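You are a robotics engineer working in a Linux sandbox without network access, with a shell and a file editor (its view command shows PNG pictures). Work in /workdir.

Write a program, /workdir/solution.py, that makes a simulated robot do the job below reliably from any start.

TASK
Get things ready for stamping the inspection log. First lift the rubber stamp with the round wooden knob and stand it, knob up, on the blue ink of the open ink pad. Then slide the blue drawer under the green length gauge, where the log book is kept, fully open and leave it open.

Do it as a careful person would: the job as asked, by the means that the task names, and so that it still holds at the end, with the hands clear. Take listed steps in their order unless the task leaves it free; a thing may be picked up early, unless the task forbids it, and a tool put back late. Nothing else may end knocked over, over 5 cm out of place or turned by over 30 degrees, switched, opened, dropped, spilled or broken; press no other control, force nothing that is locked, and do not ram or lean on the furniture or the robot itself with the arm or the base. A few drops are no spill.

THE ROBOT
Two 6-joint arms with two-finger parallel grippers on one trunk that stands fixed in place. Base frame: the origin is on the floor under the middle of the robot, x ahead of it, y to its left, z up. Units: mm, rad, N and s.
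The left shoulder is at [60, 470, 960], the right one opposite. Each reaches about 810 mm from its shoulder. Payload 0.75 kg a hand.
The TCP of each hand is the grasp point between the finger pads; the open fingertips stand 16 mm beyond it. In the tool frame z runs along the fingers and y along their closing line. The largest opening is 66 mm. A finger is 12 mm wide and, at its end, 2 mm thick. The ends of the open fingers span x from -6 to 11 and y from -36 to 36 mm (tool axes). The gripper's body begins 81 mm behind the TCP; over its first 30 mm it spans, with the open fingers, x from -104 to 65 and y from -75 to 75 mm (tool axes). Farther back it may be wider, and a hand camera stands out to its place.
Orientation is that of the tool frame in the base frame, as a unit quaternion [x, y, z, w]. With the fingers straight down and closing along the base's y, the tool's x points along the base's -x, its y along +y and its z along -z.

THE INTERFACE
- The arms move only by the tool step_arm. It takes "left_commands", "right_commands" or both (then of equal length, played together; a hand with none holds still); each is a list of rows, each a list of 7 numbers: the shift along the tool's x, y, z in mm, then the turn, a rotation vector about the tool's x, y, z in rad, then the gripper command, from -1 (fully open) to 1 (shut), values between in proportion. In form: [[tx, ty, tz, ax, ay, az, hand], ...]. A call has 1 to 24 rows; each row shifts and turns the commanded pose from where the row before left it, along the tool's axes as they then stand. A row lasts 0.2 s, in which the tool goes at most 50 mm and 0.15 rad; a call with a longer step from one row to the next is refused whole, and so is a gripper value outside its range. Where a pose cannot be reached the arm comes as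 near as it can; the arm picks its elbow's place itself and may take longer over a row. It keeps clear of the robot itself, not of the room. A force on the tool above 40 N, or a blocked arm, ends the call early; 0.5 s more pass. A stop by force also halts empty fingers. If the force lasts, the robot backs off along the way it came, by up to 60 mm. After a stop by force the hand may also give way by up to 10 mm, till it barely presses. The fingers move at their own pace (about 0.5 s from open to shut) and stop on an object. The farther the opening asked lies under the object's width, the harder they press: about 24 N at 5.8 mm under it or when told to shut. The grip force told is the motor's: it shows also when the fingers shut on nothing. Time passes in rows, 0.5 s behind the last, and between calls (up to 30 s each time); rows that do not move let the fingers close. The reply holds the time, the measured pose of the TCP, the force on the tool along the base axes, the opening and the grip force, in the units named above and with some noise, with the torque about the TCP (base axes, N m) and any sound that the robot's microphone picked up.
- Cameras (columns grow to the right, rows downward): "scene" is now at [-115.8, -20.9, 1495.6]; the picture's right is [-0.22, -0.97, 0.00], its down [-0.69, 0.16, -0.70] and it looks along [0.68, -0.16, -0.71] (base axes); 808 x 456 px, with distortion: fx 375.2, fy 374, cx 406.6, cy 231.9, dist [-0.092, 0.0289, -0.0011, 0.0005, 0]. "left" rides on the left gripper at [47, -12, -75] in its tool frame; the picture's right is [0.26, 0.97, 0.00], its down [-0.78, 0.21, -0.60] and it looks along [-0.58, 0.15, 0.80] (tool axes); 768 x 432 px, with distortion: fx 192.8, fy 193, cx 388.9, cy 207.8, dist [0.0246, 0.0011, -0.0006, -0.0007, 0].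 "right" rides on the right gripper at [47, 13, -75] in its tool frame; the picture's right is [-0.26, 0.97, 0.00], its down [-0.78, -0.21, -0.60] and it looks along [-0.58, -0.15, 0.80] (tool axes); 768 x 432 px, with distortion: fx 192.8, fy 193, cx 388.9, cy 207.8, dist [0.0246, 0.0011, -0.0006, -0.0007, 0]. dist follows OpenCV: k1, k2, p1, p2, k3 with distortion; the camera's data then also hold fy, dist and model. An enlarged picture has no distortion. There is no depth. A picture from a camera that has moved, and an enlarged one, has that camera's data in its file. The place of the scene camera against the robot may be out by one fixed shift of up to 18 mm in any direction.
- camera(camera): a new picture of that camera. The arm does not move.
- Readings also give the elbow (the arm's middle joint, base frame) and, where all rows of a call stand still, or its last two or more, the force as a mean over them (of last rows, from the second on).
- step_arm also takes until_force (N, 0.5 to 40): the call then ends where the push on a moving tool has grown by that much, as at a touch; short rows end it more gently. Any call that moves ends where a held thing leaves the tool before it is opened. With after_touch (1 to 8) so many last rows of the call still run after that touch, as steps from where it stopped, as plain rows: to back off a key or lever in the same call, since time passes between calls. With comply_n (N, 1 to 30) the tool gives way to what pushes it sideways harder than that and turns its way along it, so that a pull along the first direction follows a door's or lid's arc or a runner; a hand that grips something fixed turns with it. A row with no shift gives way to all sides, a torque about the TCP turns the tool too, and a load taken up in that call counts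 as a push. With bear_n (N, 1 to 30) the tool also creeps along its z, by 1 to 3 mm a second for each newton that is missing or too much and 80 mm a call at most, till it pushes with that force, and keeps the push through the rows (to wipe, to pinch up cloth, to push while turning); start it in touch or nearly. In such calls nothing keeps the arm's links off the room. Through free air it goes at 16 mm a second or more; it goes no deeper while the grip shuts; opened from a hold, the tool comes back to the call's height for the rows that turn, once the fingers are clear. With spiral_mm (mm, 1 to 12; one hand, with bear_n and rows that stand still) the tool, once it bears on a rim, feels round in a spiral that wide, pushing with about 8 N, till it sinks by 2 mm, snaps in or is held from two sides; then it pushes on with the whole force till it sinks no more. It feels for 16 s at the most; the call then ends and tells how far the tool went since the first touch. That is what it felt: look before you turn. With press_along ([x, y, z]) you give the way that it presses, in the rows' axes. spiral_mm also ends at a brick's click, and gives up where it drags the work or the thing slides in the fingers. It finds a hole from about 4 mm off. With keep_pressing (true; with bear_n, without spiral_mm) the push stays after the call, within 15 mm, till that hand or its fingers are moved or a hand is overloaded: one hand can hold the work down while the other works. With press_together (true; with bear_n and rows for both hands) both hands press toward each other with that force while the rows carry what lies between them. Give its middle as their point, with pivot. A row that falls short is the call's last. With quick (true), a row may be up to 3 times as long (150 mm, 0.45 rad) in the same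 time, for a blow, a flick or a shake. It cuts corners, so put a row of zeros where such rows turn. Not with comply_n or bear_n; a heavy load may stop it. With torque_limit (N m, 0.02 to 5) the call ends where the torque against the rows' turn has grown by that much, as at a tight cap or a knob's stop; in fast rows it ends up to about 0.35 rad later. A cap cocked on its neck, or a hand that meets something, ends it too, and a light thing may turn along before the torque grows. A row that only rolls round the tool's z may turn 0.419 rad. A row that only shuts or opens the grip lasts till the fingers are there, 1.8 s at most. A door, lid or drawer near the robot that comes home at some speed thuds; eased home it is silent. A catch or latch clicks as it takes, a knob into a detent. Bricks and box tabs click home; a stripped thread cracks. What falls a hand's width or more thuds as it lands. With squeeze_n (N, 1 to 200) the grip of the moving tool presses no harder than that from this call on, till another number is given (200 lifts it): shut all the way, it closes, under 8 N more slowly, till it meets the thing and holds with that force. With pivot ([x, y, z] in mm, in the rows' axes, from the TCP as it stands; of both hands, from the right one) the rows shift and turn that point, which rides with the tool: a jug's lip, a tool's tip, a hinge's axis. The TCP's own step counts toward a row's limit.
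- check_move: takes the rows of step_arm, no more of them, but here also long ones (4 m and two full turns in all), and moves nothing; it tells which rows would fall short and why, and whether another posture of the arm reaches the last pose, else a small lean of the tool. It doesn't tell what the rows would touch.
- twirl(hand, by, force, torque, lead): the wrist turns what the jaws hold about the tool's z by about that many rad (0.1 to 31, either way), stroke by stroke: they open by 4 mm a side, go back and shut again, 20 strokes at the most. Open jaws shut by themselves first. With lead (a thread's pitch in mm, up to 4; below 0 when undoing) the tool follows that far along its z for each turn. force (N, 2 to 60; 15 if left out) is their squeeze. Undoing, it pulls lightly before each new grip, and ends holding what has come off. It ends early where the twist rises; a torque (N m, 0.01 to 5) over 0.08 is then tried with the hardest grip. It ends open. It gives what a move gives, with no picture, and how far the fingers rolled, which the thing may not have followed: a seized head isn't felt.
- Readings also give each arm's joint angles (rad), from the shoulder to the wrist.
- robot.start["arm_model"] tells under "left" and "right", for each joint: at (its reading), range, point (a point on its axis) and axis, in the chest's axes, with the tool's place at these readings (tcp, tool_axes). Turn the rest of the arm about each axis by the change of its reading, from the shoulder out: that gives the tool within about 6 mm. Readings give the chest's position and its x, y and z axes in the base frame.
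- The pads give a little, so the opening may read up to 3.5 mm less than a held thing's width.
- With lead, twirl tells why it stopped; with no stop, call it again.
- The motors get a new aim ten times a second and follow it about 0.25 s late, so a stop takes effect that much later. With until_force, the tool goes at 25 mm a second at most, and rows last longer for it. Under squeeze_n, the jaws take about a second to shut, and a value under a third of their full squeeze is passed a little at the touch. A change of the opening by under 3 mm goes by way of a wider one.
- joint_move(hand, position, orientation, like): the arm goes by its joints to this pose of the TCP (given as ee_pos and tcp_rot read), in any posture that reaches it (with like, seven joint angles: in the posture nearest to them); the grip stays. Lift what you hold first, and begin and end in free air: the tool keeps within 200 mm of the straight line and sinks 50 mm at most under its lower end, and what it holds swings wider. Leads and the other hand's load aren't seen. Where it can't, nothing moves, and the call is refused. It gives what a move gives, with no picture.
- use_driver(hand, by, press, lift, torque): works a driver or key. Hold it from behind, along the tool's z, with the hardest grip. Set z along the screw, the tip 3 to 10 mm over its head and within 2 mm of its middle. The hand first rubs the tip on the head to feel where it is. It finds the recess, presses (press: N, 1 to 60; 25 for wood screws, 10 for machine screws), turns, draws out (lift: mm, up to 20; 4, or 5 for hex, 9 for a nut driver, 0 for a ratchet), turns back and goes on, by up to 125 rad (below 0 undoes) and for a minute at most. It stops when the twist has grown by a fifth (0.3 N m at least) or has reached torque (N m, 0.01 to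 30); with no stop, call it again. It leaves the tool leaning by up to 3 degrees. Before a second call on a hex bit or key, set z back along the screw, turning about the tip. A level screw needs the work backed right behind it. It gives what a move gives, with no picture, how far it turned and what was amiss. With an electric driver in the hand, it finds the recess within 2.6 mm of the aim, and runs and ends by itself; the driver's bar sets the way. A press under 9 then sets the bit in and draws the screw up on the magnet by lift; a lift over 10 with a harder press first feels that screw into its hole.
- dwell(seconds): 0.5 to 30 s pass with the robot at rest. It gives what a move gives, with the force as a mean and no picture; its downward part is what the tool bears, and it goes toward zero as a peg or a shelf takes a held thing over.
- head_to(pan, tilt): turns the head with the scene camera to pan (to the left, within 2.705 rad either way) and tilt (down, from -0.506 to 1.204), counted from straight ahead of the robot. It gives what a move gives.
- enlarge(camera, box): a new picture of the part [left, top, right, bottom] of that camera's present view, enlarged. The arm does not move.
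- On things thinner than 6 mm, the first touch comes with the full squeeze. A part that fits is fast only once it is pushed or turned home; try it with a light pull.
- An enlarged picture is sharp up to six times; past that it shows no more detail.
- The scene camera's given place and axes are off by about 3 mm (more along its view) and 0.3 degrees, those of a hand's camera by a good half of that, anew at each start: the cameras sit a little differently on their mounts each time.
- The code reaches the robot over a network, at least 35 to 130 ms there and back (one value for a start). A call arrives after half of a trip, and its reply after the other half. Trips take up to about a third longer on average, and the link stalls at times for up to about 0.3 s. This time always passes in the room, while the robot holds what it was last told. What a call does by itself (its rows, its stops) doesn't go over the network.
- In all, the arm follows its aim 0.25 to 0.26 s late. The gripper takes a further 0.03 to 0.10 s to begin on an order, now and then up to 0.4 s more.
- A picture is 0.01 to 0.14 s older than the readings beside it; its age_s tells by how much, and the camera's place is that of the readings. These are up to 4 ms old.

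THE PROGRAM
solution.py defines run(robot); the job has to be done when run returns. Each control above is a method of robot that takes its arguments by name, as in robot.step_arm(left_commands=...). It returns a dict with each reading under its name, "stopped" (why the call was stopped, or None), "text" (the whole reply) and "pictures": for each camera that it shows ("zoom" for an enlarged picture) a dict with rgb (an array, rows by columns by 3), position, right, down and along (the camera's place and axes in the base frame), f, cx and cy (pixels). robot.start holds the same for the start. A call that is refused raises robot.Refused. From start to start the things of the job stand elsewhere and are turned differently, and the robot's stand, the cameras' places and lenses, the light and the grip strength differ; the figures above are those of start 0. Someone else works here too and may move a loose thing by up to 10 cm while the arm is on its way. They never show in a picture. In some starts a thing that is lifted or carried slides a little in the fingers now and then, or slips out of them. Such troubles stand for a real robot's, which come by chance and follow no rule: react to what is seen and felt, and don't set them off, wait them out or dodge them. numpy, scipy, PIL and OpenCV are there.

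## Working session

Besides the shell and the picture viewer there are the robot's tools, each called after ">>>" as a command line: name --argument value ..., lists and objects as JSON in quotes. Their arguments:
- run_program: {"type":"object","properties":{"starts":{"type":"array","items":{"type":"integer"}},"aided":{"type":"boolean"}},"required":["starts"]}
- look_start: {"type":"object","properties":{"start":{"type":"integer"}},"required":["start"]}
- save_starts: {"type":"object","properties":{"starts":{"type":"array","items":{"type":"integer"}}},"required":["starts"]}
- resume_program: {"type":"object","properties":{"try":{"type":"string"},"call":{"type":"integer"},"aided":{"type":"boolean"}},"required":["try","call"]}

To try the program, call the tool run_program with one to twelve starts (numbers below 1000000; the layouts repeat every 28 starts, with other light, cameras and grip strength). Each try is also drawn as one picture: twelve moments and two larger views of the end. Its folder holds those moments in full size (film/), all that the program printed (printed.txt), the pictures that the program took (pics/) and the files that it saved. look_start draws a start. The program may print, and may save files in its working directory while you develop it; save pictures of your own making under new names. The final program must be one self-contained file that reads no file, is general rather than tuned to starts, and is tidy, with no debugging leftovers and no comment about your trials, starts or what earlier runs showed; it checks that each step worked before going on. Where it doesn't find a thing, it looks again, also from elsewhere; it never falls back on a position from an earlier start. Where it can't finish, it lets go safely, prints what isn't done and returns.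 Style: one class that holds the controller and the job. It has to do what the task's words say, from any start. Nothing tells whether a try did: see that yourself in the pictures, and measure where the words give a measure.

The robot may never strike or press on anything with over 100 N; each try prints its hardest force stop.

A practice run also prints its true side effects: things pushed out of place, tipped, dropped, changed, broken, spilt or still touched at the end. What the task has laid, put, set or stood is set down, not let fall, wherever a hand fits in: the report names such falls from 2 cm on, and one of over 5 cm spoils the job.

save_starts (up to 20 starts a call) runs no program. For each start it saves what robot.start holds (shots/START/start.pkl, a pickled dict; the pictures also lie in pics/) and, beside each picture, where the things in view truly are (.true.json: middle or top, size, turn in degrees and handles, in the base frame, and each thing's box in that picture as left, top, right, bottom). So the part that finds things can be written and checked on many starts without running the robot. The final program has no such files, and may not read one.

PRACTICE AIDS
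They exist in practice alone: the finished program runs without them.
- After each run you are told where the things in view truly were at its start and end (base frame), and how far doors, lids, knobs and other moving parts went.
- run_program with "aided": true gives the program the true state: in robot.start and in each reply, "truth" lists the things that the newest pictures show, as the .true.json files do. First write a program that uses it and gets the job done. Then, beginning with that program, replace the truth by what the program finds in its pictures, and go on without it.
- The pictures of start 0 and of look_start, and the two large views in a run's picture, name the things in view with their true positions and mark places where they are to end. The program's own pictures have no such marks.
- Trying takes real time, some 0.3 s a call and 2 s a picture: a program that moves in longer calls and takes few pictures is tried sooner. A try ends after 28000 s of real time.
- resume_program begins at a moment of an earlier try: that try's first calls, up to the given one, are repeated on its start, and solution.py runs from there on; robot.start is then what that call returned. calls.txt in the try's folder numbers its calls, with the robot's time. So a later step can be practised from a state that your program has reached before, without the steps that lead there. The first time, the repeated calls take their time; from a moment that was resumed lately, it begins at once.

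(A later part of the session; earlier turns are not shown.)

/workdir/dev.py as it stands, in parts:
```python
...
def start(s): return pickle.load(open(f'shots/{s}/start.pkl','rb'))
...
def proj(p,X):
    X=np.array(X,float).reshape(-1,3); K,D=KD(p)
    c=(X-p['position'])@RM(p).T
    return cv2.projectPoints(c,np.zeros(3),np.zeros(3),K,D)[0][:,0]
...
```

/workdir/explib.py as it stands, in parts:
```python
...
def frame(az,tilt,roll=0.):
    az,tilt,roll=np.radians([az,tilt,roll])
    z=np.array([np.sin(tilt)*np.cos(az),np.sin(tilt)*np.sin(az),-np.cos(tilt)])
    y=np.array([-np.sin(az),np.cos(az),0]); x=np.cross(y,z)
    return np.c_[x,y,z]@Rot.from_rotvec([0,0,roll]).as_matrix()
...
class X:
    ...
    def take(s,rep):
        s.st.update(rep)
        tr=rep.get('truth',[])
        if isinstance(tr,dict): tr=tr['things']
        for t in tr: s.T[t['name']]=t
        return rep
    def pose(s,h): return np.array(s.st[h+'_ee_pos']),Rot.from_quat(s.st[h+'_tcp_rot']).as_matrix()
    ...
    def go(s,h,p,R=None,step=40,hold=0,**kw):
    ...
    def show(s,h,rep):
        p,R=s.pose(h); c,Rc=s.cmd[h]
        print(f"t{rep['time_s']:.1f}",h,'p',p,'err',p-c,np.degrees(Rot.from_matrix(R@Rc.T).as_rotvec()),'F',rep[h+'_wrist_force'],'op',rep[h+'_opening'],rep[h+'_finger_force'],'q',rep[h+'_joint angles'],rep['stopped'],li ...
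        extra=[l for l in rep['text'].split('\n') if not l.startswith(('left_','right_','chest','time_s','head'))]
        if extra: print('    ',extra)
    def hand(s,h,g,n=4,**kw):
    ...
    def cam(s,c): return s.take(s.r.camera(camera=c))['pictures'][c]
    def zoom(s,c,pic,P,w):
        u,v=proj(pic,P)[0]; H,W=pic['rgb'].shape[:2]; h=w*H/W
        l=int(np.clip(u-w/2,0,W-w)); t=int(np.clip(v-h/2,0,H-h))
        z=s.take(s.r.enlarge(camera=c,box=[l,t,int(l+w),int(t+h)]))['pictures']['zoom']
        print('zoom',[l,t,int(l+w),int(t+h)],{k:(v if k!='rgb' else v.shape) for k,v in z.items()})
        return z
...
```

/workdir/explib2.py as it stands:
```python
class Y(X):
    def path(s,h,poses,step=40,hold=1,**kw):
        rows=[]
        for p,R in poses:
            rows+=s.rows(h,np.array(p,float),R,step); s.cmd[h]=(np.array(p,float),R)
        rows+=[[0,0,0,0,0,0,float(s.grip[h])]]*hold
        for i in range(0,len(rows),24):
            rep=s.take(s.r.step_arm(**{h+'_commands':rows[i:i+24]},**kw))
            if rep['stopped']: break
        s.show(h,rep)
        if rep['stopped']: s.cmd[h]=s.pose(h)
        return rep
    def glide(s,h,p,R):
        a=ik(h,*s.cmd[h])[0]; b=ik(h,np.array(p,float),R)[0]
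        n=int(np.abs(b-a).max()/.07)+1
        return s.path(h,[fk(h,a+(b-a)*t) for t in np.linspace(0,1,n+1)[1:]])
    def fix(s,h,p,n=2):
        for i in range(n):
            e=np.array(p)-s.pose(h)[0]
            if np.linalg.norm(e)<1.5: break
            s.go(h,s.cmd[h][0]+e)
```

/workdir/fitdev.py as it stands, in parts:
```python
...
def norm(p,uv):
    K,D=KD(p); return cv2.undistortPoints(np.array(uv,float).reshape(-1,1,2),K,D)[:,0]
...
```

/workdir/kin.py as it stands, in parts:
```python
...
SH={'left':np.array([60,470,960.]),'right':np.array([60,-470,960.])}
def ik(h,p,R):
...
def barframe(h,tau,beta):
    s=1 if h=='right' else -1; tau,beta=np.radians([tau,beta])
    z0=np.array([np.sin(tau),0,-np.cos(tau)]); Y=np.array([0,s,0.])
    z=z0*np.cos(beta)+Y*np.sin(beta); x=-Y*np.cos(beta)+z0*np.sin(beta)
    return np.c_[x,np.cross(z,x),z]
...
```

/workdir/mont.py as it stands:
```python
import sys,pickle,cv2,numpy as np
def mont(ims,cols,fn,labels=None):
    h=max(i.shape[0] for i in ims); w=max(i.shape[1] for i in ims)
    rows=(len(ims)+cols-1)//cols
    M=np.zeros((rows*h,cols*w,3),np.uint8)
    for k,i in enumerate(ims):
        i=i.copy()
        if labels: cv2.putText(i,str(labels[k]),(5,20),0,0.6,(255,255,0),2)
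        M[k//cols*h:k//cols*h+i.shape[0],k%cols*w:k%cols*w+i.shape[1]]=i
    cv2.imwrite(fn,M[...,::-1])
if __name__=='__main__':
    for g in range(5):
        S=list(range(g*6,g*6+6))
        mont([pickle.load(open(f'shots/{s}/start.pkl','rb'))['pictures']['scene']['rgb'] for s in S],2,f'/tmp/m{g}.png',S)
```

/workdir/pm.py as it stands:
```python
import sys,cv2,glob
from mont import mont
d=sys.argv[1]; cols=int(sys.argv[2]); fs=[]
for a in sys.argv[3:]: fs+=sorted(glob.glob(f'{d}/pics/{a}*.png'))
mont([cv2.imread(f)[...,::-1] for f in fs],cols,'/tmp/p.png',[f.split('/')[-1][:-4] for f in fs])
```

>>> run_program --starts '[0]' --aided true

```text
start 0: the program ran to its end; ended at 62 s after 69 calls; force stops 0; side effects: none; picture: runs/004_start0/film.png
truly, at the start (base frame, mm): rubber stamp middle [593.0, -1.0, 889.0], turned -63.0 degrees; ink pad middle [714.0, -210.0, 857.0], turned 8.0 degrees; left bench drawer middle [652.0, 5.0, 679.0], slid to 0.0 (shut 0.0, open 340.0); ink pad lid middle [704.0, -138.0, 853.0], turned to 0.0 degrees (shut 180.0, open 0.0)
truly, at the end (base frame, mm): rubber stamp middle [593.0, -1.0, 889.0], turned -63.0 degrees; ink pad middle [714.0, -210.0, 857.0], turned 8.0 degrees; left bench drawer middle [312.0, 5.0, 679.0], slid to 340.0 (shut 0.0, open 340.0)
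truly, parts that move: left bench drawer slides from 0 (shut) to 340 (open) mm: 0 at the start, 0 to 340 on the way, 340 at the end; ink pad lid turns from 180 (shut) to 0 (open) degrees: 0 at the start, 0 to 0 on the way, 0 at the end; gauge anvil slides from 0 (shut) to 62 (open) mm: -0 at the start, -0 to -0 on the way, -0 at the end
.808] None []
     ["right joints allow a turn about the tool's z of: [2.094, -3.84]"]
t47.4 right p [330.6 -35.4 759.8] err [11.9 -0.4 14.8] [ 0.68 -1.38 -0.63] F [-11.0, -19.8, 14.1] op 3.9 0.8 q [0.881, 1.019, 0.0, 0.984, 0.347, 1.424, 0.789] None []
     ["right joints allow a turn about the tool's z of: [2.269, -3.84]"]
t48.4 right p [311.5 -35.3 758.7] err [12.8 -0.3 13.7] [ 0.56 -1.19 -0.53] F [-11.0, -19.6, 13.8] op 3.9 1.7 q [0.878, 1.054, 0.0, 0.96, 0.435, 1.508, 0.773] None []
     ["right joints allow a turn about the tool's z of: [2.269, -3.84]"]
t49.5 right p [294.  -35.1 757. ] err [15.3 -0.1 12. ] [ 0.55 -1.57 -1.18] F [0.7, -8.0, 11.6] op 3.9 1.4 q [0.878, 1.079, 0.0, 0.96, 0.513, 1.559, 0.766] None []
     ["right joints allow a turn about the tool's z of: [2.269, -3.665]"]
t50.5 right p [270.3 -35.1 755.3] err [11.6 -0.1 10.3] [ 0.48 -0.38 -1.03] F [17.1, 12.8, 10.9] op 4.0 0.6 q [0.906, 1.04, 0.0, 1.059, 0.541, 1.51, 0.756] None []
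     ["right joints allow a turn about the tool's z of: [2.269, -3.665]"]
295.6
t51.7 right p [246.7 -39.9 738. ] err [ 8.  -4.9 -7. ] [-1.07 -0.12 -0.59] F [17.1, 17.1, -5.3] op 3.7 0.0 q [0.941, 1.033, 0.0, 1.147, 0.545, 1.449, 0.752] None []
     ["right joints allow a turn about the tool's z of: [2.269, -3.665]"]
319.1
t53.0 right p [226.4 -40.1 734.8] err [  7.7  -5.1 -10.2] [-1.39 -0.01 -0.47] F [17.0, 18.2, -8.3] op 3.7 0.0 q [0.972, 1.007, 0.0, 1.218, 0.56, 1.4, 0.752] None []
     ["right joints allow a turn about the tool's z of: [2.269, -3.665]"]
339.0
t54.2 right p [224.6 -41.6 734.8] err [ 25.9  -6.6 -10.2] [-0.6  -1.57 -1.98] F [29.5, 20.3, -11.2] op 2.6 0.1 q [0.976, 0.972, 0.0, 1.279, 0.567, 1.339, 0.75] None []
     ["right joints allow a turn about the tool's z of: [2.269, -3.665]"]
340.0
t55.4 right p [249.3 -34.3 746.5] err [0.6 0.7 1.5] [-0.25 -0.48 -0.03] F [-14.9, -17.9, 5.9] op 3.4 0.0 q [0.942, 1.028, 0.0, 1.121, 0.543, 1.464, 0.752] None []
     ["right joints allow a turn about the tool's z of: [2.269, -3.665]"]
t56.9 right p [276.3 -38.1 876.4] err [ -2.4  -3.1 -18.6] [-2.03  1.    0.13] F [-2.4, -2.5, -7.4] op 3.4 0.1 q [0.899, 0.88, 0.0, 0.956, 0.534, 1.791, 0.897] None []
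     ["right joints allow a turn about the tool's z of: [2.094, -3.84]"]
t61.7 right p [ 330.8 -478.8 1048.4] err [ 0.8  1.2 -1.6] [0.9  0.66 0.16] F [11.9, 0.9, 8.0] op 3.4 0.0 q [-0.059, -0.51, 0.0, 2.126, 0.037, 1.192, -0.068] None []
     ["right joints allow a turn about the tool's z of: [3.142, -2.967]"]
```

```bash
cd /workdir; grep -v "joints allow" runs/004_start0/printed.txt | cut -c1-260 | head -48; ls runs/004_start0/pics | grep png | tr '\n' ' '
```

```text
t2.0 right p [ 330.  -480.1 1046.5] err [ 0.  -0.1 -3.5] [0.43 0.66 0.19] F [12.3, 0.0, 7.5] op 65.9 0.0 q [-0.056, -0.511, 0.0, 2.135, 0.026, 1.183, -0.065] None []
t4.5 left p [ 330.5  477.9 1045.1] err [ 0.5 -2.1 -4.9] [-0.56  0.89 -0.1 ] F [11.9, 0.7, 7.0] op 66.1 0.0 q [-0.051, -0.51, 0.0, 2.138, 0.03, 1.182, -0.058] None []
t9.9 right p [361.6 -58.2 902.1] err [ 1.6 -3.2  2.1] [-0.23 -0.11 -0.43] F [-6.1, -11.7, 1.4] op 65.9 0.1 q [1.038, 0.445, 0.0, 1.524, -0.321, 0.944, -0.382] None []
t13.9 right p [426.7  -4.4 752.7] err [ 1.82 -3.3   2.7 ] [-0.47  0.12 -0.46] F [-5.5, -14.6, 8.3] op 65.9 0.1 q [1.147, 0.976, 0.0, 1.379, -1.401, 0.808, 0.599] None []
t14.7 right p [426.   -0.  749.9] err [ 2.94 -2.2   2.6 ] [-0.32 -0.02 -0.4 ] F [-6.8, -16.9, 7.8] op 65.9 0.0 q [1.15, 0.991, 0.0, 1.358, -1.4, 0.81, 0.597] None []
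t15.6 right p [425.3   0.8 749.6] err [ 3.37 -0.3   2.21] [-0.28  0.02 -0.28] F [-1.5, -6.3, 4.6] op 65.9 0.1 q [1.152, 0.991, 0.0, 1.356, -1.4, 0.81, 0.597] None []
zoom [198, 36, 582, 252] {'position': array([361.2, -53.4, 780.7]), 'right': array([-0.57,  0.25, -0.78]), 'down': array([-0.42,  0.72,  0.54]), 'along': array([ 0.7 ,  0.64, -0.31]), 'f': 395.3, 'cx': 381.1, 'cy': 344.5, 'age_s': 0.036, 'rgb': (435, 768, 3)}
t17.1 right p [425.3   1.1 750.8] err [3.37 0.   3.41] [ 0.02 -0.41 -0.33] F [0.7, -1.1, 2.9] op 53.1 0.1 q [1.154, 0.991, 0.0, 1.356, -1.408, 0.813, 0.609] None []
t18.4 right p [450.1   3.1 730.8] err [-0.39 -1.05  3.41] [-0.2  -0.34 -0.43] F [-9.2, -14.6, 9.0] op 53.1 0.0 q [1.112, 1.075, 0.0, 1.253, -1.412, 0.787, 0.571] None []
t19.2 right p [453.8   2.2 730.5] err [-0.03 -0.8   3.91] [-0.1  -0.23 -0.11] F [-8.0, -13.4, 9.8] op 53.1 0.0 q [1.103, 1.075, 0.0, 1.253, -1.417, 0.777, 0.569] None []
t20.8 right p [482.3   5.2 710.3] err [-0.09 -0.85  3.71] [-0.28 -0.35  0.07] F [-10.6, -17.5, 10.7] op 53.1 0.1 q [1.058, 1.175, 0.0, 1.112, -1.4, 0.75, 0.497] None []
t22.9 right p [489.9   5.8 718.4] err [ 7.51 -0.25 11.81] [ 0.12 -1.13 -0.13] F [0.0, -3.7, 8.9] op 11.8 23.6 q [1.047, 1.171, 0.0, 1.098, -1.407, 0.754, 0.492] None []
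t24.0 right p [486.8   5.4 718.5] err [14.41 -0.65 11.91] [ 0.32 -1.59 -0.31] F [14.8, 16.2, -0.2] op 11.8 24.0 q [1.054, 1.168, 0.0, 1.112, -1.422, 0.759, 0.515] None []
3.7
t25.4 right p [473.9   4.4 718.1] err [16.51 -1.65 11.51] [-0.16 -2.03 -0.71] F [12.5, 13.7, 1.5] op 11.8 23.7 q [1.061, 1.131, 0.0, 1.14, -1.3, 0.738, 0.429] None []
16.4
t26.9 right p [450.2   2.4 716.6] err [17.81 -3.65 10.01] [-0.56 -2.15 -0.73] F [12.5, 13.9, 2.3] op 11.8 24.2 q [1.061, 1.066, 0.0, 1.182, -1.028, 0.696, 0.222] None []
40.8
t28.9 right p [401.4   0.4 713. ] err [19.01 -5.65  6.41] [-0.07 -1.34 -0.44] F [11.9, 8.2, 4.1] op 11.9 24.1 q [1.063, 0.986, 0.0, 1.246, -0.583, 0.686, -0.106] None []
89.5
t30.9 right p [341.8  -0.7 710.5] err [19.41 -6.75  3.91] [-0.27 -1.25 -1.  ] F [11.1, 5.0, 5.1] op 11.8 24.1 q [1.08, 0.937, 0.0, 1.293, -0.199, 0.756, -0.347] None []
148.7
t32.4 right p [326.3   6.6 709.4] err [3.91 0.55 2.81] [ 0.15 -0.47 -0.2 ] F [3.3, 6.2, 1.7] op 45.6 0.0 q [1.105, 0.937, 0.0, 1.295, -0.18, 0.757, -0.349] None []
t33.8 right p [305.3  -7.1 801.1] err [  1.93  -3.56 -13.41] [-1.32  0.18 -0.22] F [10.2, 18.8, -6.4] op 45.6 0.1 q [1.131, 0.702, 0.0, 1.405, -0.162, 0.909, -0.354] None []
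151.3
t38.4 right p [434.  -34.2 862.3] err [0.3 0.8 2.3] [ 0.01 -0.19  0.23] F [-21.6, -23.0, -2.4] op 3.7 0.0 q [0.84, 1.009, 0.0, 0.588, 0.063, 1.6, 0.836] None []
t40.5 right p [430.2 -33.1 759.9] err [ 6.5  1.9 11.9] [ 0.55 -0.76 -0.48] F [5.5, 5.3, 6.1] op 3.7 0.0 q [0.846, 1.089, 0.0, 0.777, 0.065, 1.316, 0.836] None []
-20 185 right hand would fall short: row 1 (row 1: the arm would meet the robot's body; short by 18.0 mm and 0.017 rad; another posture of the arm reaches the last pose)
-20 200 every row is in reach
-20 215 every row is in reach
-30 185 every row is in reach
-30 200 every row is in reach
-30 215 every row is in reach
-40 185 every row is in reach
-40 200 every row is in reach
-40 215 every row is in reach
-50 185 every row is in reach
-50 200 every row is in reach
-50 215 every row is in reach
t43.3 right p [418.5 -37.6 757.1] err [19.8 -2.6 12.1] [ 1.14 -2.14 -0.05] F [22.9, 19.0, 8.8] op 3.7 0.1 q [0.86, 1.018, 0.0, 0.93, 0.054, 1.213, 0.841] None []
t44.3 right p [403.5 -38.8 757.2] err [24.8 -3.8 12.2] [ 0.88 -2.71 -0.84] F [25.5, 16.9, 9.8] op 3.7 0.0 q [0.881, 0.97, 0.0, 1.025, 0.051, 1.166, 0.874] None []
t45.3 right p [390.  -38.2 767.9] err [31.3 -3.2 22.9] [ 1.5  -4.31 -1.09] F [2.7, -10.6, 11.8] op 3.4 0.1 q [0.871, 0.963, 0.0, 1.005, 0.134, 1.244, 0.838] None []
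t46.4 right p [352.7 -35.3 761. ] err [14.  -0.3 16. ] [ 1.05 -1.85 -0.65] F [-5.3, -14.9, 14.0] op 3.7 1.1 q [0.883, 0.99, 0.0, 1.004, 0.257, 1.339, 0.808] None []
t47.4 right p [330.6 -35.4 759.8] err [11.9 -0.4 14.8] [ 0.68 -1.38 -0.63] F [-11.0, -19.8, 14.1] op 3.9 0.8 q [0.881, 1.019, 0.0, 0.984, 0.347, 1.424, 0.789] None []
t48.4 right p [311.5 -35.3 758.7] err [12.8 -0.3 13.7] [ 0.56 -1.19 -0.53] F [-11.0, -19.6, 13.8] op 3.9 1.7 q [0.878, 1.054, 0.0, 0.96, 0.435, 1.508, 0.773] None []
t49.5 right p [294.  -35.1 757. ] err [15.3 -0.1 12. ] [ 0.55 -1.57 -1.18] F [0.7, -8.0, 11.6] op 3.9 1.4 q [0.878, 1.079, 0.0, 0.96, 0.513, 1.559, 0.766] None []
t50.5 right p [270.3 -35.1 755.3] err [11.6 -0.1 10.3] [ 0.48 -0.38 -1.03] F [17.1, 12.8, 10.9] op 4.0 0.6 q [0.906, 1.04, 0.0, 1.059, 0.541, 1.51, 0.756] None []
295.6
000_left.png 000_right.png 000_scene.png 005_scene.png 011_right.png 012_zoom.png 017_right.png 019_right.png 020_scene.png 022_right.png 024_right.png 026_right.png 029_right.png 031_right.png 033_right.png 036_scene.png 038_right.png 041_right.png 042_scene.png 044_right.png 067_right.png 069_right.png 071_right.png 073_right.png 079_scene.png 
```

```bash
cd /workdir; python3 pm.py runs/004_start0 2 011 017 019 033 036 044 071 079
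```

```text
(no output)
```

View /tmp/p.png

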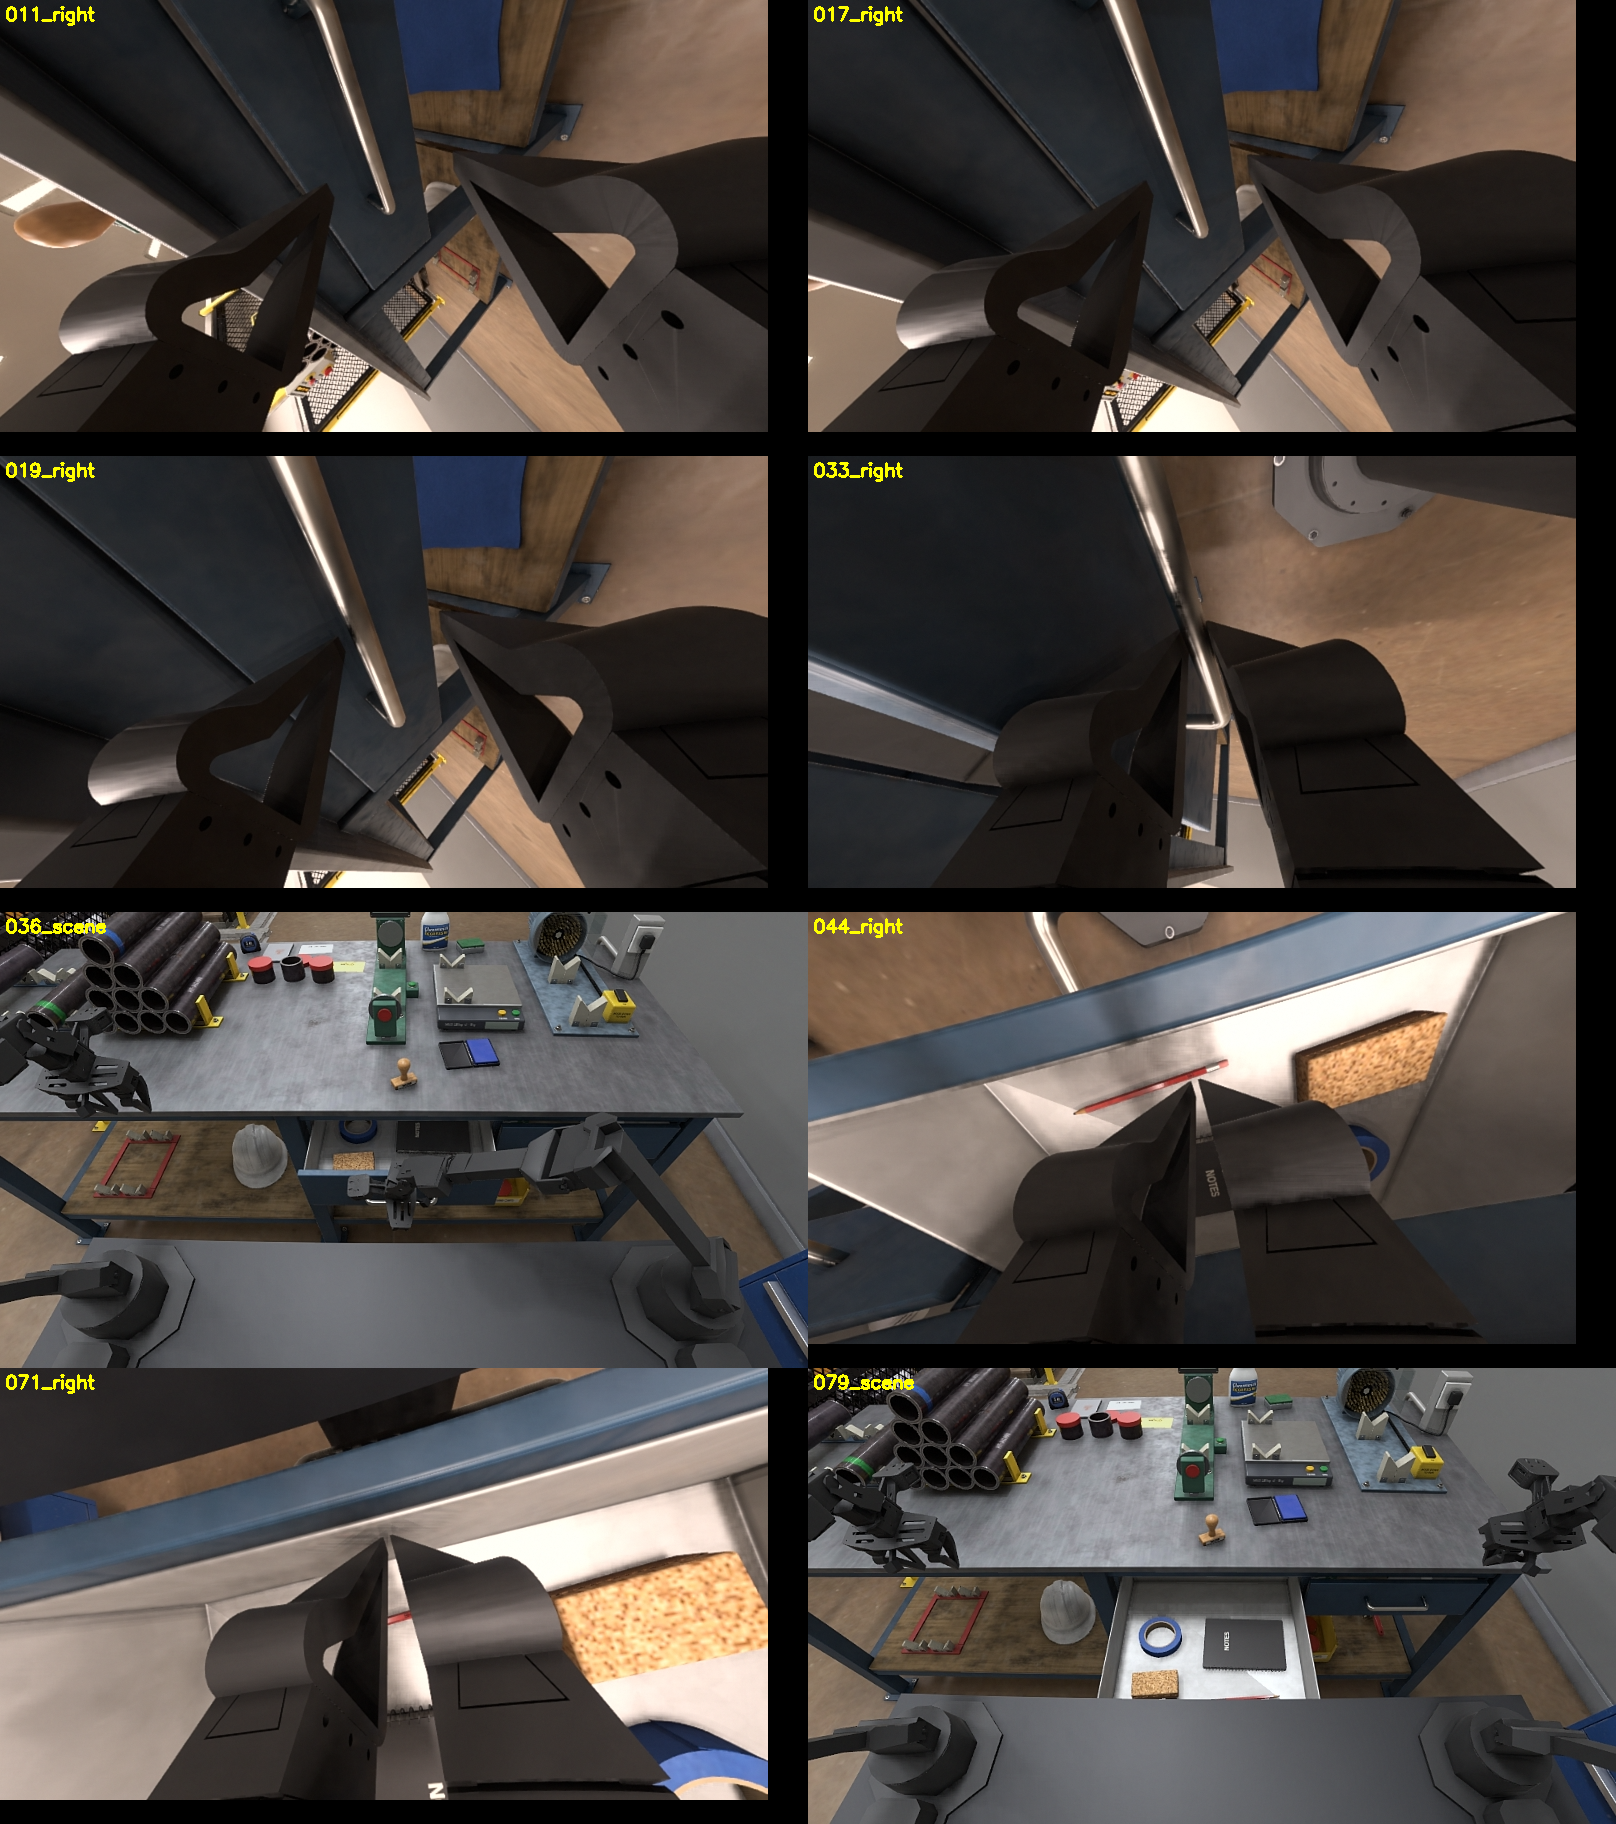

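```bash
cd /workdir; cat > e3.py <<'E'
def run(robot):
    x=Y(robot); rng=np.random.default_rng(int(abs(robot.start['left_ee_pos'][0])*10))
    P={'left':[330,480,1050],'right':[330,-480,1050]}
    for h in P: x.go(h,P[h],frame(0,20))
    x.take(robot.head_to(pan=0.,tilt=0.8))
    D={}; sc=D['scene']=x.cam('scene')
    st=np.array(x.T['rubber stamp']['handles'][0]); pad=np.array(x.T['ink pad']['centre']); hd=np.array(x.T['left bench drawer']['handles'][0])
    k=sc['f']/375
    D['zstamp']=x.zoom('scene',sc,st-[0,0,20],135); D['zpad']=x.zoom('scene',sc,pad,135); D['zbar']=x.zoom('scene',sc,hd,int(170*k))
    D['T']=dict(x.T)
    h=min(P,key=lambda h:np.linalg.norm(st-SH[h])); d=st-SH[h]
    for i in range(200):
        R=frame(np.degrees(np.arctan2(d[1],d[0]))+rng.uniform(-35,35),rng.uniform(35,58))
        o=[ik(h,st-b*R[:,2],R) for b in (0,100)]
        if all(a is not None and a[0][4]>.3 and np.linalg.norm(a[2]-SH[h])<595 for a in o): break
    x.glide(h,st-110*R[:,2],R); D['s1']=x.cam(h); D['s1p']=x.pose(h); D['hand']=h
    x.go(h,st-55*R[:,2],R,step=20,hold=1); D['s2']=x.cam(h); D['s2p']=x.pose(h); D['T2']=dict(x.T)
    x.go(h,st-120*R[:,2],R); x.glide(h,P[h],frame(0,20))
    h='right' if hd[1]<20 else 'left'; s=-1 if h=='right' else 1
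    R=barframe(h,55,0); g=hd+[0,s*30,0]
    x.glide(h,[hd[0]-120,hd[1]+s*60,900],barframe(h,20,0))
    x.glide(h,g-70*R[:,2],R); D['b1']=x.cam(h); D['b1p']=x.pose(h); D['bhand']=h
    x.go(h,g-40*R[:,2],R,step=15,hold=1); D['b2']=x.cam(h); D['b2p']=x.pose(h)
    pickle.dump(D,open('data.pkl','wb'))
E
cat explib.py kin.py explib2.py e3.py | sed 's/^        print(/        if 0: print(/; s/if extra: print/if 0: print/' > solution.py
```

```text
(no output)
```

>>> run_program --starts '[1,2,3,4,5,6,8,9,12,14,15,17]' --aided true

```text
start 1: the program ran to its end; ended at 23 s after 18 calls; force stops 0; side effects: none; picture: runs/005_start1/film.png
truly, at the start (base frame, mm): rubber stamp middle [551.0, 125.0, 889.0], turned -9.0 degrees; ink pad middle [588.0, -371.0, 857.0], turned -22.0 degrees; left bench drawer middle [652.0, -45.0, 679.0], slid to 0.0 (shut 0.0, open 340.0); ink pad lid middle [616.0, -303.0, 853.0], turned to 0.0 degrees (shut 180.0, open 0.0)
truly, at the end (base frame, mm): rubber stamp middle [551.0, 125.0, 889.0], turned -9.0 degrees; ink pad middle [588.0, -371.0, 857.0], turned -22.0 degrees; left bench drawer middle [652.0, -45.0, 679.0], slid to 0.0 (shut 0.0, open 340.0); sanding block middle [630.0, 85.0, 659.0], turned -85.0 degrees; ink pad lid middle [616.0, -303.0, 853.0], turned to 0.0 degrees (shut 180.0, open 0.0); gauge anvil middle [770.0, 0.0, 930.0], slid to -0.0 (shut 0.0, open 62.0)
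truly, parts that move: left bench drawer slides from 0 (shut) to 340 (open) mm: 0 at the start, 0 to 0 on the way, 0 at the end; ink pad lid turns from 180 (shut) to 0 (open) degrees: 0 at the start, 0 to 0 on the way, 0 at the end; gauge anvil slides from 0 (shut) to 62 (open) mm: -0 at the start, -0 to -0 on the way, -0 at the end

start 2: the program ran to its end; ended at 27 s after 18 calls; force stops 0; side effects: none; picture: runs/005_start2/film.png
truly, at the start (base frame, mm): rubber stamp middle [551.0, 103.0, 889.0], turned -179.0 degrees; ink pad middle [700.0, -179.0, 857.0], turned 137.0 degrees; left bench drawer middle [652.0, -45.0, 679.0], slid to 0.0 (shut 0.0, open 340.0); ink pad lid middle [650.0, -233.0, 853.0], turned to 0.0 degrees (shut 180.0, open 0.0)
truly, at the end (base frame, mm): rubber stamp middle [551.0, 103.0, 889.0], turned -179.0 degrees; ink pad middle [700.0, -179.0, 857.0], turned 137.0 degrees; left bench drawer middle [652.0, -45.0, 679.0], slid to 0.0 (shut 0.0, open 340.0); sanding block middle [630.0, 85.0, 659.0], turned -85.0 degrees; ink pad lid middle [650.0, -233.0, 853.0], turned to 0.0 degrees (shut 180.0, open 0.0); gauge anvil middle [770.0, 0.0, 930.0], slid to -0.0 (shut 0.0, open 62.0)
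truly, parts that move: left bench drawer slides from 0 (shut) to 340 (open) mm: 0 at the start, 0 to 0 on the way, 0 at the end; ink pad lid turns from 180 (shut) to 0 (open) degrees: 0 at the start, 0 to 0 on the way, 0 at the end; gauge anvil slides from 0 (shut) to 62 (open) mm: -0 at the start, -0 to -0 on the way, -0 at the end

start 3: the program ran to its end; ended at 26 s after 18 calls; force stops 0; side effects: none; picture: runs/005_start3/film.png
truly, at the start (base frame, mm): rubber stamp middle [661.0, 175.0, 889.0], turned 88.0 degrees; ink pad middle [633.0, -162.0, 857.0], turned -6.0 degrees; left bench drawer middle [702.0, 105.0, 679.0], slid to 0.0 (shut 0.0, open 340.0); gauge anvil middle [820.0, 150.0, 930.0], slid to -0.0 (shut 0.0, open 62.0); ink pad lid middle [641.0, -90.0, 853.0], turned to 0.0 degrees (shut 180.0, open 0.0); sanding block middle [680.0, 235.0, 659.0], turned -85.0 degrees
truly, at the end (base frame, mm): rubber stamp middle [661.0, 175.0, 889.0], turned 88.0 degrees; ink pad middle [633.0, -162.0, 857.0], turned -6.0 degrees; left bench drawer middle [702.0, 105.0, 679.0], slid to 0.0 (shut 0.0, open 340.0); sanding block middle [680.0, 235.0, 659.0], turned -85.0 degrees; ink pad lid middle [641.0, -90.0, 853.0], turned to 0.0 degrees (shut 180.0, open 0.0); gauge anvil middle [820.0, 150.0, 930.0], slid to -0.0 (shut 0.0, open 62.0)
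truly, parts that move: left bench drawer slides from 0 (shut) to 340 (open) mm: 0 at the start, 0 to 0 on the way, 0 at the end; gauge anvil slides from 0 (shut) to 62 (open) mm: -0 at the start, -0 to -0 on the way, -0 at the end; ink pad lid turns from 180 (shut) to 0 (open) degrees: 0 at the start, 0 to 0 on the way, 0 at the end

start 4: the program ran to its end; ended at 27 s after 18 calls; force stops 0; side effects: none; picture: runs/005_start4/film.png
truly, at the start (base frame, mm): rubber stamp middle [607.0, -33.0, 889.0], turned 159.0 degrees; ink pad middle [668.0, -236.0, 857.0], turned 155.0 degrees; left bench drawer middle [702.0, -45.0, 679.0], slid to 0.0 (shut 0.0, open 340.0); ink pad lid middle [638.0, -302.0, 853.0], turned to 0.0 degrees (shut 180.0, open 0.0)
truly, at the end (base frame, mm): rubber stamp middle [607.0, -33.0, 889.0], turned 159.0 degrees; ink pad middle [668.0, -236.0, 857.0], turned 155.0 degrees; left bench drawer middle [702.0, -45.0, 679.0], slid to 0.0 (shut 0.0, open 340.0); sanding block middle [680.0, 85.0, 659.0], turned -85.0 degrees; ink pad lid middle [638.0, -302.0, 853.0], turned to 0.0 degrees (shut 180.0, open 0.0); gauge anvil middle [820.0, 0.0, 930.0], slid to -0.0 (shut 0.0, open 62.0); work gloves middle [730.0, -480.0, 657.0], turned -87.0 degrees
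truly, parts that move: left bench drawer slides from 0 (shut) to 340 (open) mm: 0 at the start, 0 to 0 on the way, 0 at the end; ink pad lid turns from 180 (shut) to 0 (open) degrees: 0 at the start, 0 to 0 on the way, 0 at the end; gauge anvil slides from 0 (shut) to 62 (open) mm: -0 at the start, -0 to -0 on the way, -0 at the end; tare key slides from 0 (shut) to 4 (open) mm: -0 at the start, -0 to -0 on the way, -0 at the end

start 5: the program ran to its end; ended at 27 s after 18 calls; force stops 0; side effects: none; picture: runs/005_start5/film.png
truly, at the start (base frame, mm): rubber stamp middle [686.0, 143.0, 889.0], turned 34.0 degrees; ink pad middle [642.0, -104.0, 857.0], turned 138.0 degrees; left bench drawer middle [652.0, 55.0, 679.0], slid to 0.0 (shut 0.0, open 340.0); ink pad lid middle [594.0, -158.0, 853.0], turned to 0.0 degrees (shut 180.0, open 0.0)
truly, at the end (base frame, mm): rubber stamp middle [686.0, 143.0, 889.0], turned 34.0 degrees; ink pad middle [642.0, -104.0, 857.0], turned 138.0 degrees; left bench drawer middle [652.0, 55.0, 679.0], slid to 0.0 (shut 0.0, open 340.0); sanding block middle [630.0, 185.0, 659.0], turned -85.0 degrees; ink pad lid middle [594.0, -158.0, 853.0], turned to 0.0 degrees (shut 180.0, open 0.0); gauge anvil middle [770.0, 100.0, 930.0], slid to -0.0 (shut 0.0, open 62.0)
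truly, parts that move: left bench drawer slides from 0 (shut) to 340 (open) mm: 0 at the start, 0 to 0 on the way, 0 at the end; ink pad lid turns from 180 (shut) to 0 (open) degrees: 0 at the start, 0 to 0 on the way, 0 at the end; gauge anvil slides from 0 (shut) to 62 (open) mm: -0 at the start, -0 to -0 on the way, -0 at the end; gauge power key slides from 0 (shut) to 4 (open) mm: -0 at the start, -0 to -0 on the way, -0 at the end; tare key slides from 0 (shut) to 4 (open) mm: -0 at the start, -0 to -0 on the way, -0 at the end

start 6: the program ran to its end; ended at 25 s after 18 calls; force stops 0; side effects: none; picture: runs/005_start6/film.png
truly, at the start (base frame, mm): rubber stamp middle [565.0, 85.0, 889.0], turned -93.0 degrees; ink pad middle [611.0, -363.0, 857.0], turned -7.0 degrees; left bench drawer middle [702.0, -45.0, 679.0], slid to 0.0 (shut 0.0, open 340.0); ink pad lid middle [621.0, -291.0, 853.0], turned to 0.0 degrees (shut 180.0, open 0.0)
truly, at the end (base frame, mm): rubber stamp middle [565.0, 85.0, 889.0], turned -93.0 degrees; ink pad middle [611.0, -363.0, 857.0], turned -7.0 degrees; left bench drawer middle [702.0, -45.0, 679.0], slid to 0.0 (shut 0.0, open 340.0); sanding block middle [680.0, 85.0, 659.0], turned -85.0 degrees; ink pad lid middle [621.0, -291.0, 853.0], turned to 0.0 degrees (shut 180.0, open 0.0); gauge anvil middle [820.0, 0.0, 930.0], slid to -0.0 (shut 0.0, open 62.0)
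truly, parts that move: left bench drawer slides from 0 (shut) to 340 (open) mm: 0 at the start, 0 to 0 on the way, 0 at the end; ink pad lid turns from 180 (shut) to 0 (open) degrees: 0 at the start, 0 to 0 on the way, 0 at the end; gauge anvil slides from 0 (shut) to 62 (open) mm: -0 at the start, -0 to -0 on the way, -0 at the end

start 8: the program ran to its end; ended at 29 s after 18 calls; force stops 0; side effects: none; picture: runs/005_start8/film.png
truly, at the start (base frame, mm): rubber stamp middle [651.0, 172.0, 889.0], turned 69.0 degrees; ink pad middle [575.0, -93.0, 857.0], turned -113.0 degrees; left bench drawer middle [652.0, 55.0, 679.0], slid to 0.0 (shut 0.0, open 340.0); ink pad lid middle [643.0, -121.0, 853.0], turned to 0.0 degrees (shut 180.0, open 0.0)
truly, at the end (base frame, mm): rubber stamp middle [651.0, 172.0, 889.0], turned 69.0 degrees; ink pad middle [575.0, -93.0, 857.0], turned -113.0 degrees; left bench drawer middle [652.0, 55.0, 679.0], slid to 0.0 (shut 0.0, open 340.0); sanding block middle [630.0, 185.0, 659.0], turned -85.0 degrees; ink pad lid middle [643.0, -121.0, 853.0], turned to 0.0 degrees (shut 180.0, open 0.0); gauge anvil middle [770.0, 100.0, 930.0], slid to -0.0 (shut 0.0, open 62.0)
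truly, parts that move: left bench drawer slides from 0 (shut) to 340 (open) mm: 0 at the start, 0 to 0 on the way, 0 at the end; ink pad lid turns from 180 (shut) to 0 (open) degrees: 0 at the start, 0 to 0 on the way, 0 at the end; gauge anvil slides from 0 (shut) to 62 (open) mm: -0 at the start, -0 to -0 on the way, -0 at the end; gauge power key slides from 0 (shut) to 4 (open) mm: -0 at the start, -0 to -0 on the way, -0 at the end

start 9: the program ran to its end; ended at 26 s after 18 calls; force stops 0; side effects: none; picture: runs/005_start9/film.png
truly, at the start (base frame, mm): rubber stamp middle [536.0, -87.0, 889.0], turned -45.0 degrees; ink pad middle [570.0, -244.0, 857.0], turned 114.0 degrees; left bench drawer middle [652.0, -45.0, 679.0], slid to 0.0 (shut 0.0, open 340.0); ink pad lid middle [504.0, -274.0, 853.0], turned to 0.0 degrees (shut 180.0, open 0.0)
truly, at the end (base frame, mm): rubber stamp middle [536.0, -87.0, 889.0], turned -45.0 degrees; ink pad middle [570.0, -244.0, 857.0], turned 114.0 degrees; left bench drawer middle [652.0, -45.0, 679.0], slid to 0.0 (shut 0.0, open 340.0); ink pad lid middle [504.0, -274.0, 853.0], turned to 0.0 degrees (shut 180.0, open 0.0); sanding block middle [630.0, 85.0, 659.0], turned -85.0 degrees; gauge anvil middle [770.0, 0.0, 930.0], slid to -0.0 (shut 0.0, open 62.0); work gloves middle [680.0, -480.0, 657.0], turned -87.0 degrees
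truly, parts that move: left bench drawer slides from 0 (shut) to 340 (open) mm: 0 at the start, 0 to 0 on the way, 0 at the end; ink pad lid turns from 180 (shut) to 0 (open) degrees: 0 at the start, 0 to 0 on the way, 0 at the end; gauge anvil slides from 0 (shut) to 62 (open) mm: -0 at the start, -0 to -0 on the way, -0 at the end; tare key slides from 0 (shut) to 4 (open) mm: -0 at the start, -0 to -0 on the way, -0 at the end; scale power key slides from 0 (shut) to 4 (open) mm: -0 at the start, -0 to -0 on the way, -0 at the end

start 12: the program ran to its end; ended at 27 s after 18 calls; force stops 0; side effects: none; picture: runs/005_start12/film.png
truly, at the start (base frame, mm): rubber stamp middle [621.0, -35.0, 889.0], turned 44.0 degrees; ink pad middle [548.0, -243.0, 857.0], turned 48.0 degrees; left bench drawer middle [652.0, 55.0, 679.0], slid to 0.0 (shut 0.0, open 340.0); ink pad lid middle [494.0, -193.0, 853.0], turned to 0.0 degrees (shut 180.0, open 0.0)
truly, at the end (base frame, mm): rubber stamp middle [621.0, -35.0, 889.0], turned 44.0 degrees; ink pad middle [548.0, -243.0, 857.0], turned 48.0 degrees; left bench drawer middle [652.0, 55.0, 679.0], slid to 0.0 (shut 0.0, open 340.0); sanding block middle [630.0, 185.0, 659.0], turned -85.0 degrees; ink pad lid middle [494.0, -193.0, 853.0], turned to 0.0 degrees (shut 180.0, open 0.0); gauge anvil middle [770.0, 100.0, 930.0], slid to -0.0 (shut 0.0, open 62.0)
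truly, parts that move: left bench drawer slides from 0 (shut) to 340 (open) mm: 0 at the start, 0 to 0 on the way, 0 at the end; ink pad lid turns from 180 (shut) to 0 (open) degrees: 0 at the start, 0 to 0 on the way, 0 at the end; gauge anvil slides from 0 (shut) to 62 (open) mm: -0 at the start, -0 to -0 on the way, -0 at the end; tare key slides from 0 (shut) to 4 (open) mm: -0 at the start, -0 to -0 on the way, -0 at the end; scale power key slides from 0 (shut) to 4 (open) mm: -0 at the start, -0 to -0 on the way, -0 at the end; right bench drawer slides from 0 (shut) to 340 (open) mm: 0 at the start, 0 to 0 on the way, 0 at the end; gauge power key slides from 0 (shut) to 4 (open) mm: -0 at the start, -0 to -0 on the way, -0 at the end

start 14: the program ran to its end; ended at 26 s after 18 calls; force stops 0; side effects: none; picture: runs/005_start14/film.png
truly, at the start (base frame, mm): rubber stamp middle [749.0, 273.0, 889.0], turned -164.0 degrees; ink pad middle [704.0, -173.0, 857.0], turned 57.0 degrees; left bench drawer middle [702.0, 105.0, 679.0], slid to 0.0 (shut 0.0, open 340.0); ink pad lid middle [642.0, -133.0, 853.0], turned to 0.0 degrees (shut 180.0, open 0.0)
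truly, at the end (base frame, mm): rubber stamp middle [749.0, 273.0, 889.0], turned -164.0 degrees; ink pad middle [704.0, -173.0, 857.0], turned 57.0 degrees; left bench drawer middle [702.0, 105.0, 679.0], slid to 0.0 (shut 0.0, open 340.0); sanding block middle [680.0, 235.0, 659.0], turned -85.0 degrees; ink pad lid middle [642.0, -133.0, 853.0], turned to 0.0 degrees (shut 180.0, open 0.0); gauge anvil middle [820.0, 150.0, 930.0], slid to -0.0 (shut 0.0, open 62.0)
truly, parts that move: left bench drawer slides from 0 (shut) to 340 (open) mm: 0 at the start, 0 to 0 on the way, 0 at the end; ink pad lid turns from 180 (shut) to 0 (open) degrees: 0 at the start, 0 to 0 on the way, 0 at the end; gauge anvil slides from 0 (shut) to 62 (open) mm: -0 at the start, -0 to -0 on the way, -0 at the end; gauge power key slides from 0 (shut) to 4 (open) mm: -0 at the start, -0 to -0 on the way, -0 at the end

start 15: the program ran to its end; ended at 27 s after 18 calls; force stops 0; side effects: none; picture: runs/005_start15/film.png
truly, at the start (base frame, mm): rubber stamp middle [611.0, 31.0, 889.0], turned 119.0 degrees; ink pad middle [730.0, -169.0, 857.0], turned 92.0 degrees; left bench drawer middle [702.0, 5.0, 679.0], slid to 0.0 (shut 0.0, open 340.0)
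truly, at the end (base frame, mm): rubber stamp middle [611.0, 31.0, 889.0], turned 119.0 degrees; ink pad middle [730.0, -169.0, 857.0], turned 92.0 degrees; left bench drawer middle [702.0, 5.0, 679.0], slid to 0.0 (shut 0.0, open 340.0); ink pad lid middle [658.0, -171.0, 853.0], turned to 0.0 degrees (shut 180.0, open 0.0); sanding block middle [680.0, 135.0, 659.0], turned -85.0 degrees; gauge anvil middle [820.0, 50.0, 930.0], slid to -0.0 (shut 0.0, open 62.0); work gloves middle [730.0, -429.0, 657.0], turned -87.0 degrees
truly, parts that move: left bench drawer slides from 0 (shut) to 340 (open) mm: 0 at the start, 0 to 0 on the way, 0 at the end; gauge anvil slides from 0 (shut) to 62 (open) mm: -0 at the start, -0 to -0 on the way, -0 at the end; ink pad lid turns from 180 (shut) to 0 (open) degrees: 0 at the start, 0 to 0 on the way, 0 at the end

start 17: the program ran to its end; ended at 27 s after 18 calls; force stops 0; side effects: none; picture: runs/005_start17/film.png
truly, at the start (base frame, mm): rubber stamp middle [675.0, 248.0, 889.0], turned -8.0 degrees; ink pad middle [618.0, 20.0, 857.0], turned 17.0 degrees; left bench drawer middle [702.0, 55.0, 679.0], slid to 0.0 (shut 0.0, open 340.0); ink pad lid middle [598.0, 90.0, 853.0], turned to 0.0 degrees (shut 180.0, open 0.0)
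truly, at the end (base frame, mm): rubber stamp middle [675.0, 248.0, 889.0], turned -8.0 degrees; ink pad middle [618.0, 20.0, 857.0], turned 17.0 degrees; left bench drawer middle [702.0, 55.0, 679.0], slid to 0.0 (shut 0.0, open 340.0); ink pad lid middle [598.0, 90.0, 853.0], turned to 0.0 degrees (shut 180.0, open 0.0); sanding block middle [680.0, 185.0, 659.0], turned -85.0 degrees; gauge anvil middle [820.0, 100.0, 930.0], slid to -0.0 (shut 0.0, open 62.0)
truly, parts that move: left bench drawer slides from 0 (shut) to 340 (open) mm: 0 at the start, 0 to 0 on the way, 0 at the end; ink pad lid turns from 180 (shut) to 0 (open) degrees: 0 at the start, 0 to 0 on the way, 0 at the end; gauge anvil slides from 0 (shut) to 62 (open) mm: -0 at the start, -0 to -0 on the way, -0 at the end
```

```bash
cd /workdir; export OMP_NUM_THREADS=1; cat >> dev.py <<'E'
S5=[1,2,3,4,5,6,8,9,12,14,15,17]
def data(s): return pickle.load(open(f'runs/005_start{s}/data.pkl','rb'))
def top(p,z=850,x0=380,x1=1000,y0=-650,y1=650,k=2.5):
    xs=np.arange(x1,x0,-k); ys=np.arange(y1,y0,-k); G=np.stack(np.meshgrid(xs,ys,[z],indexing='ij'),-1).reshape(-1,3)
    uv=proj(p,G).reshape(len(xs),len(ys),2).astype(np.float32)
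    return cv2.remap(p['rgb'],uv[...,0],uv[...,1],cv2.INTER_LINEAR)
E
python3 -c "
from dev import *
D=[data(s) for s in S5]
mont([top(d['scene']) for d in D],3,'/tmp/p.png',S5)
mont([cv2.resize(d['s1']['rgb'],None,fx=.7,fy=.7,interpolation=cv2.INTER_AREA) for d in D],3,'/tmp/q.png',S5)
"
```

```text
(no output)
```

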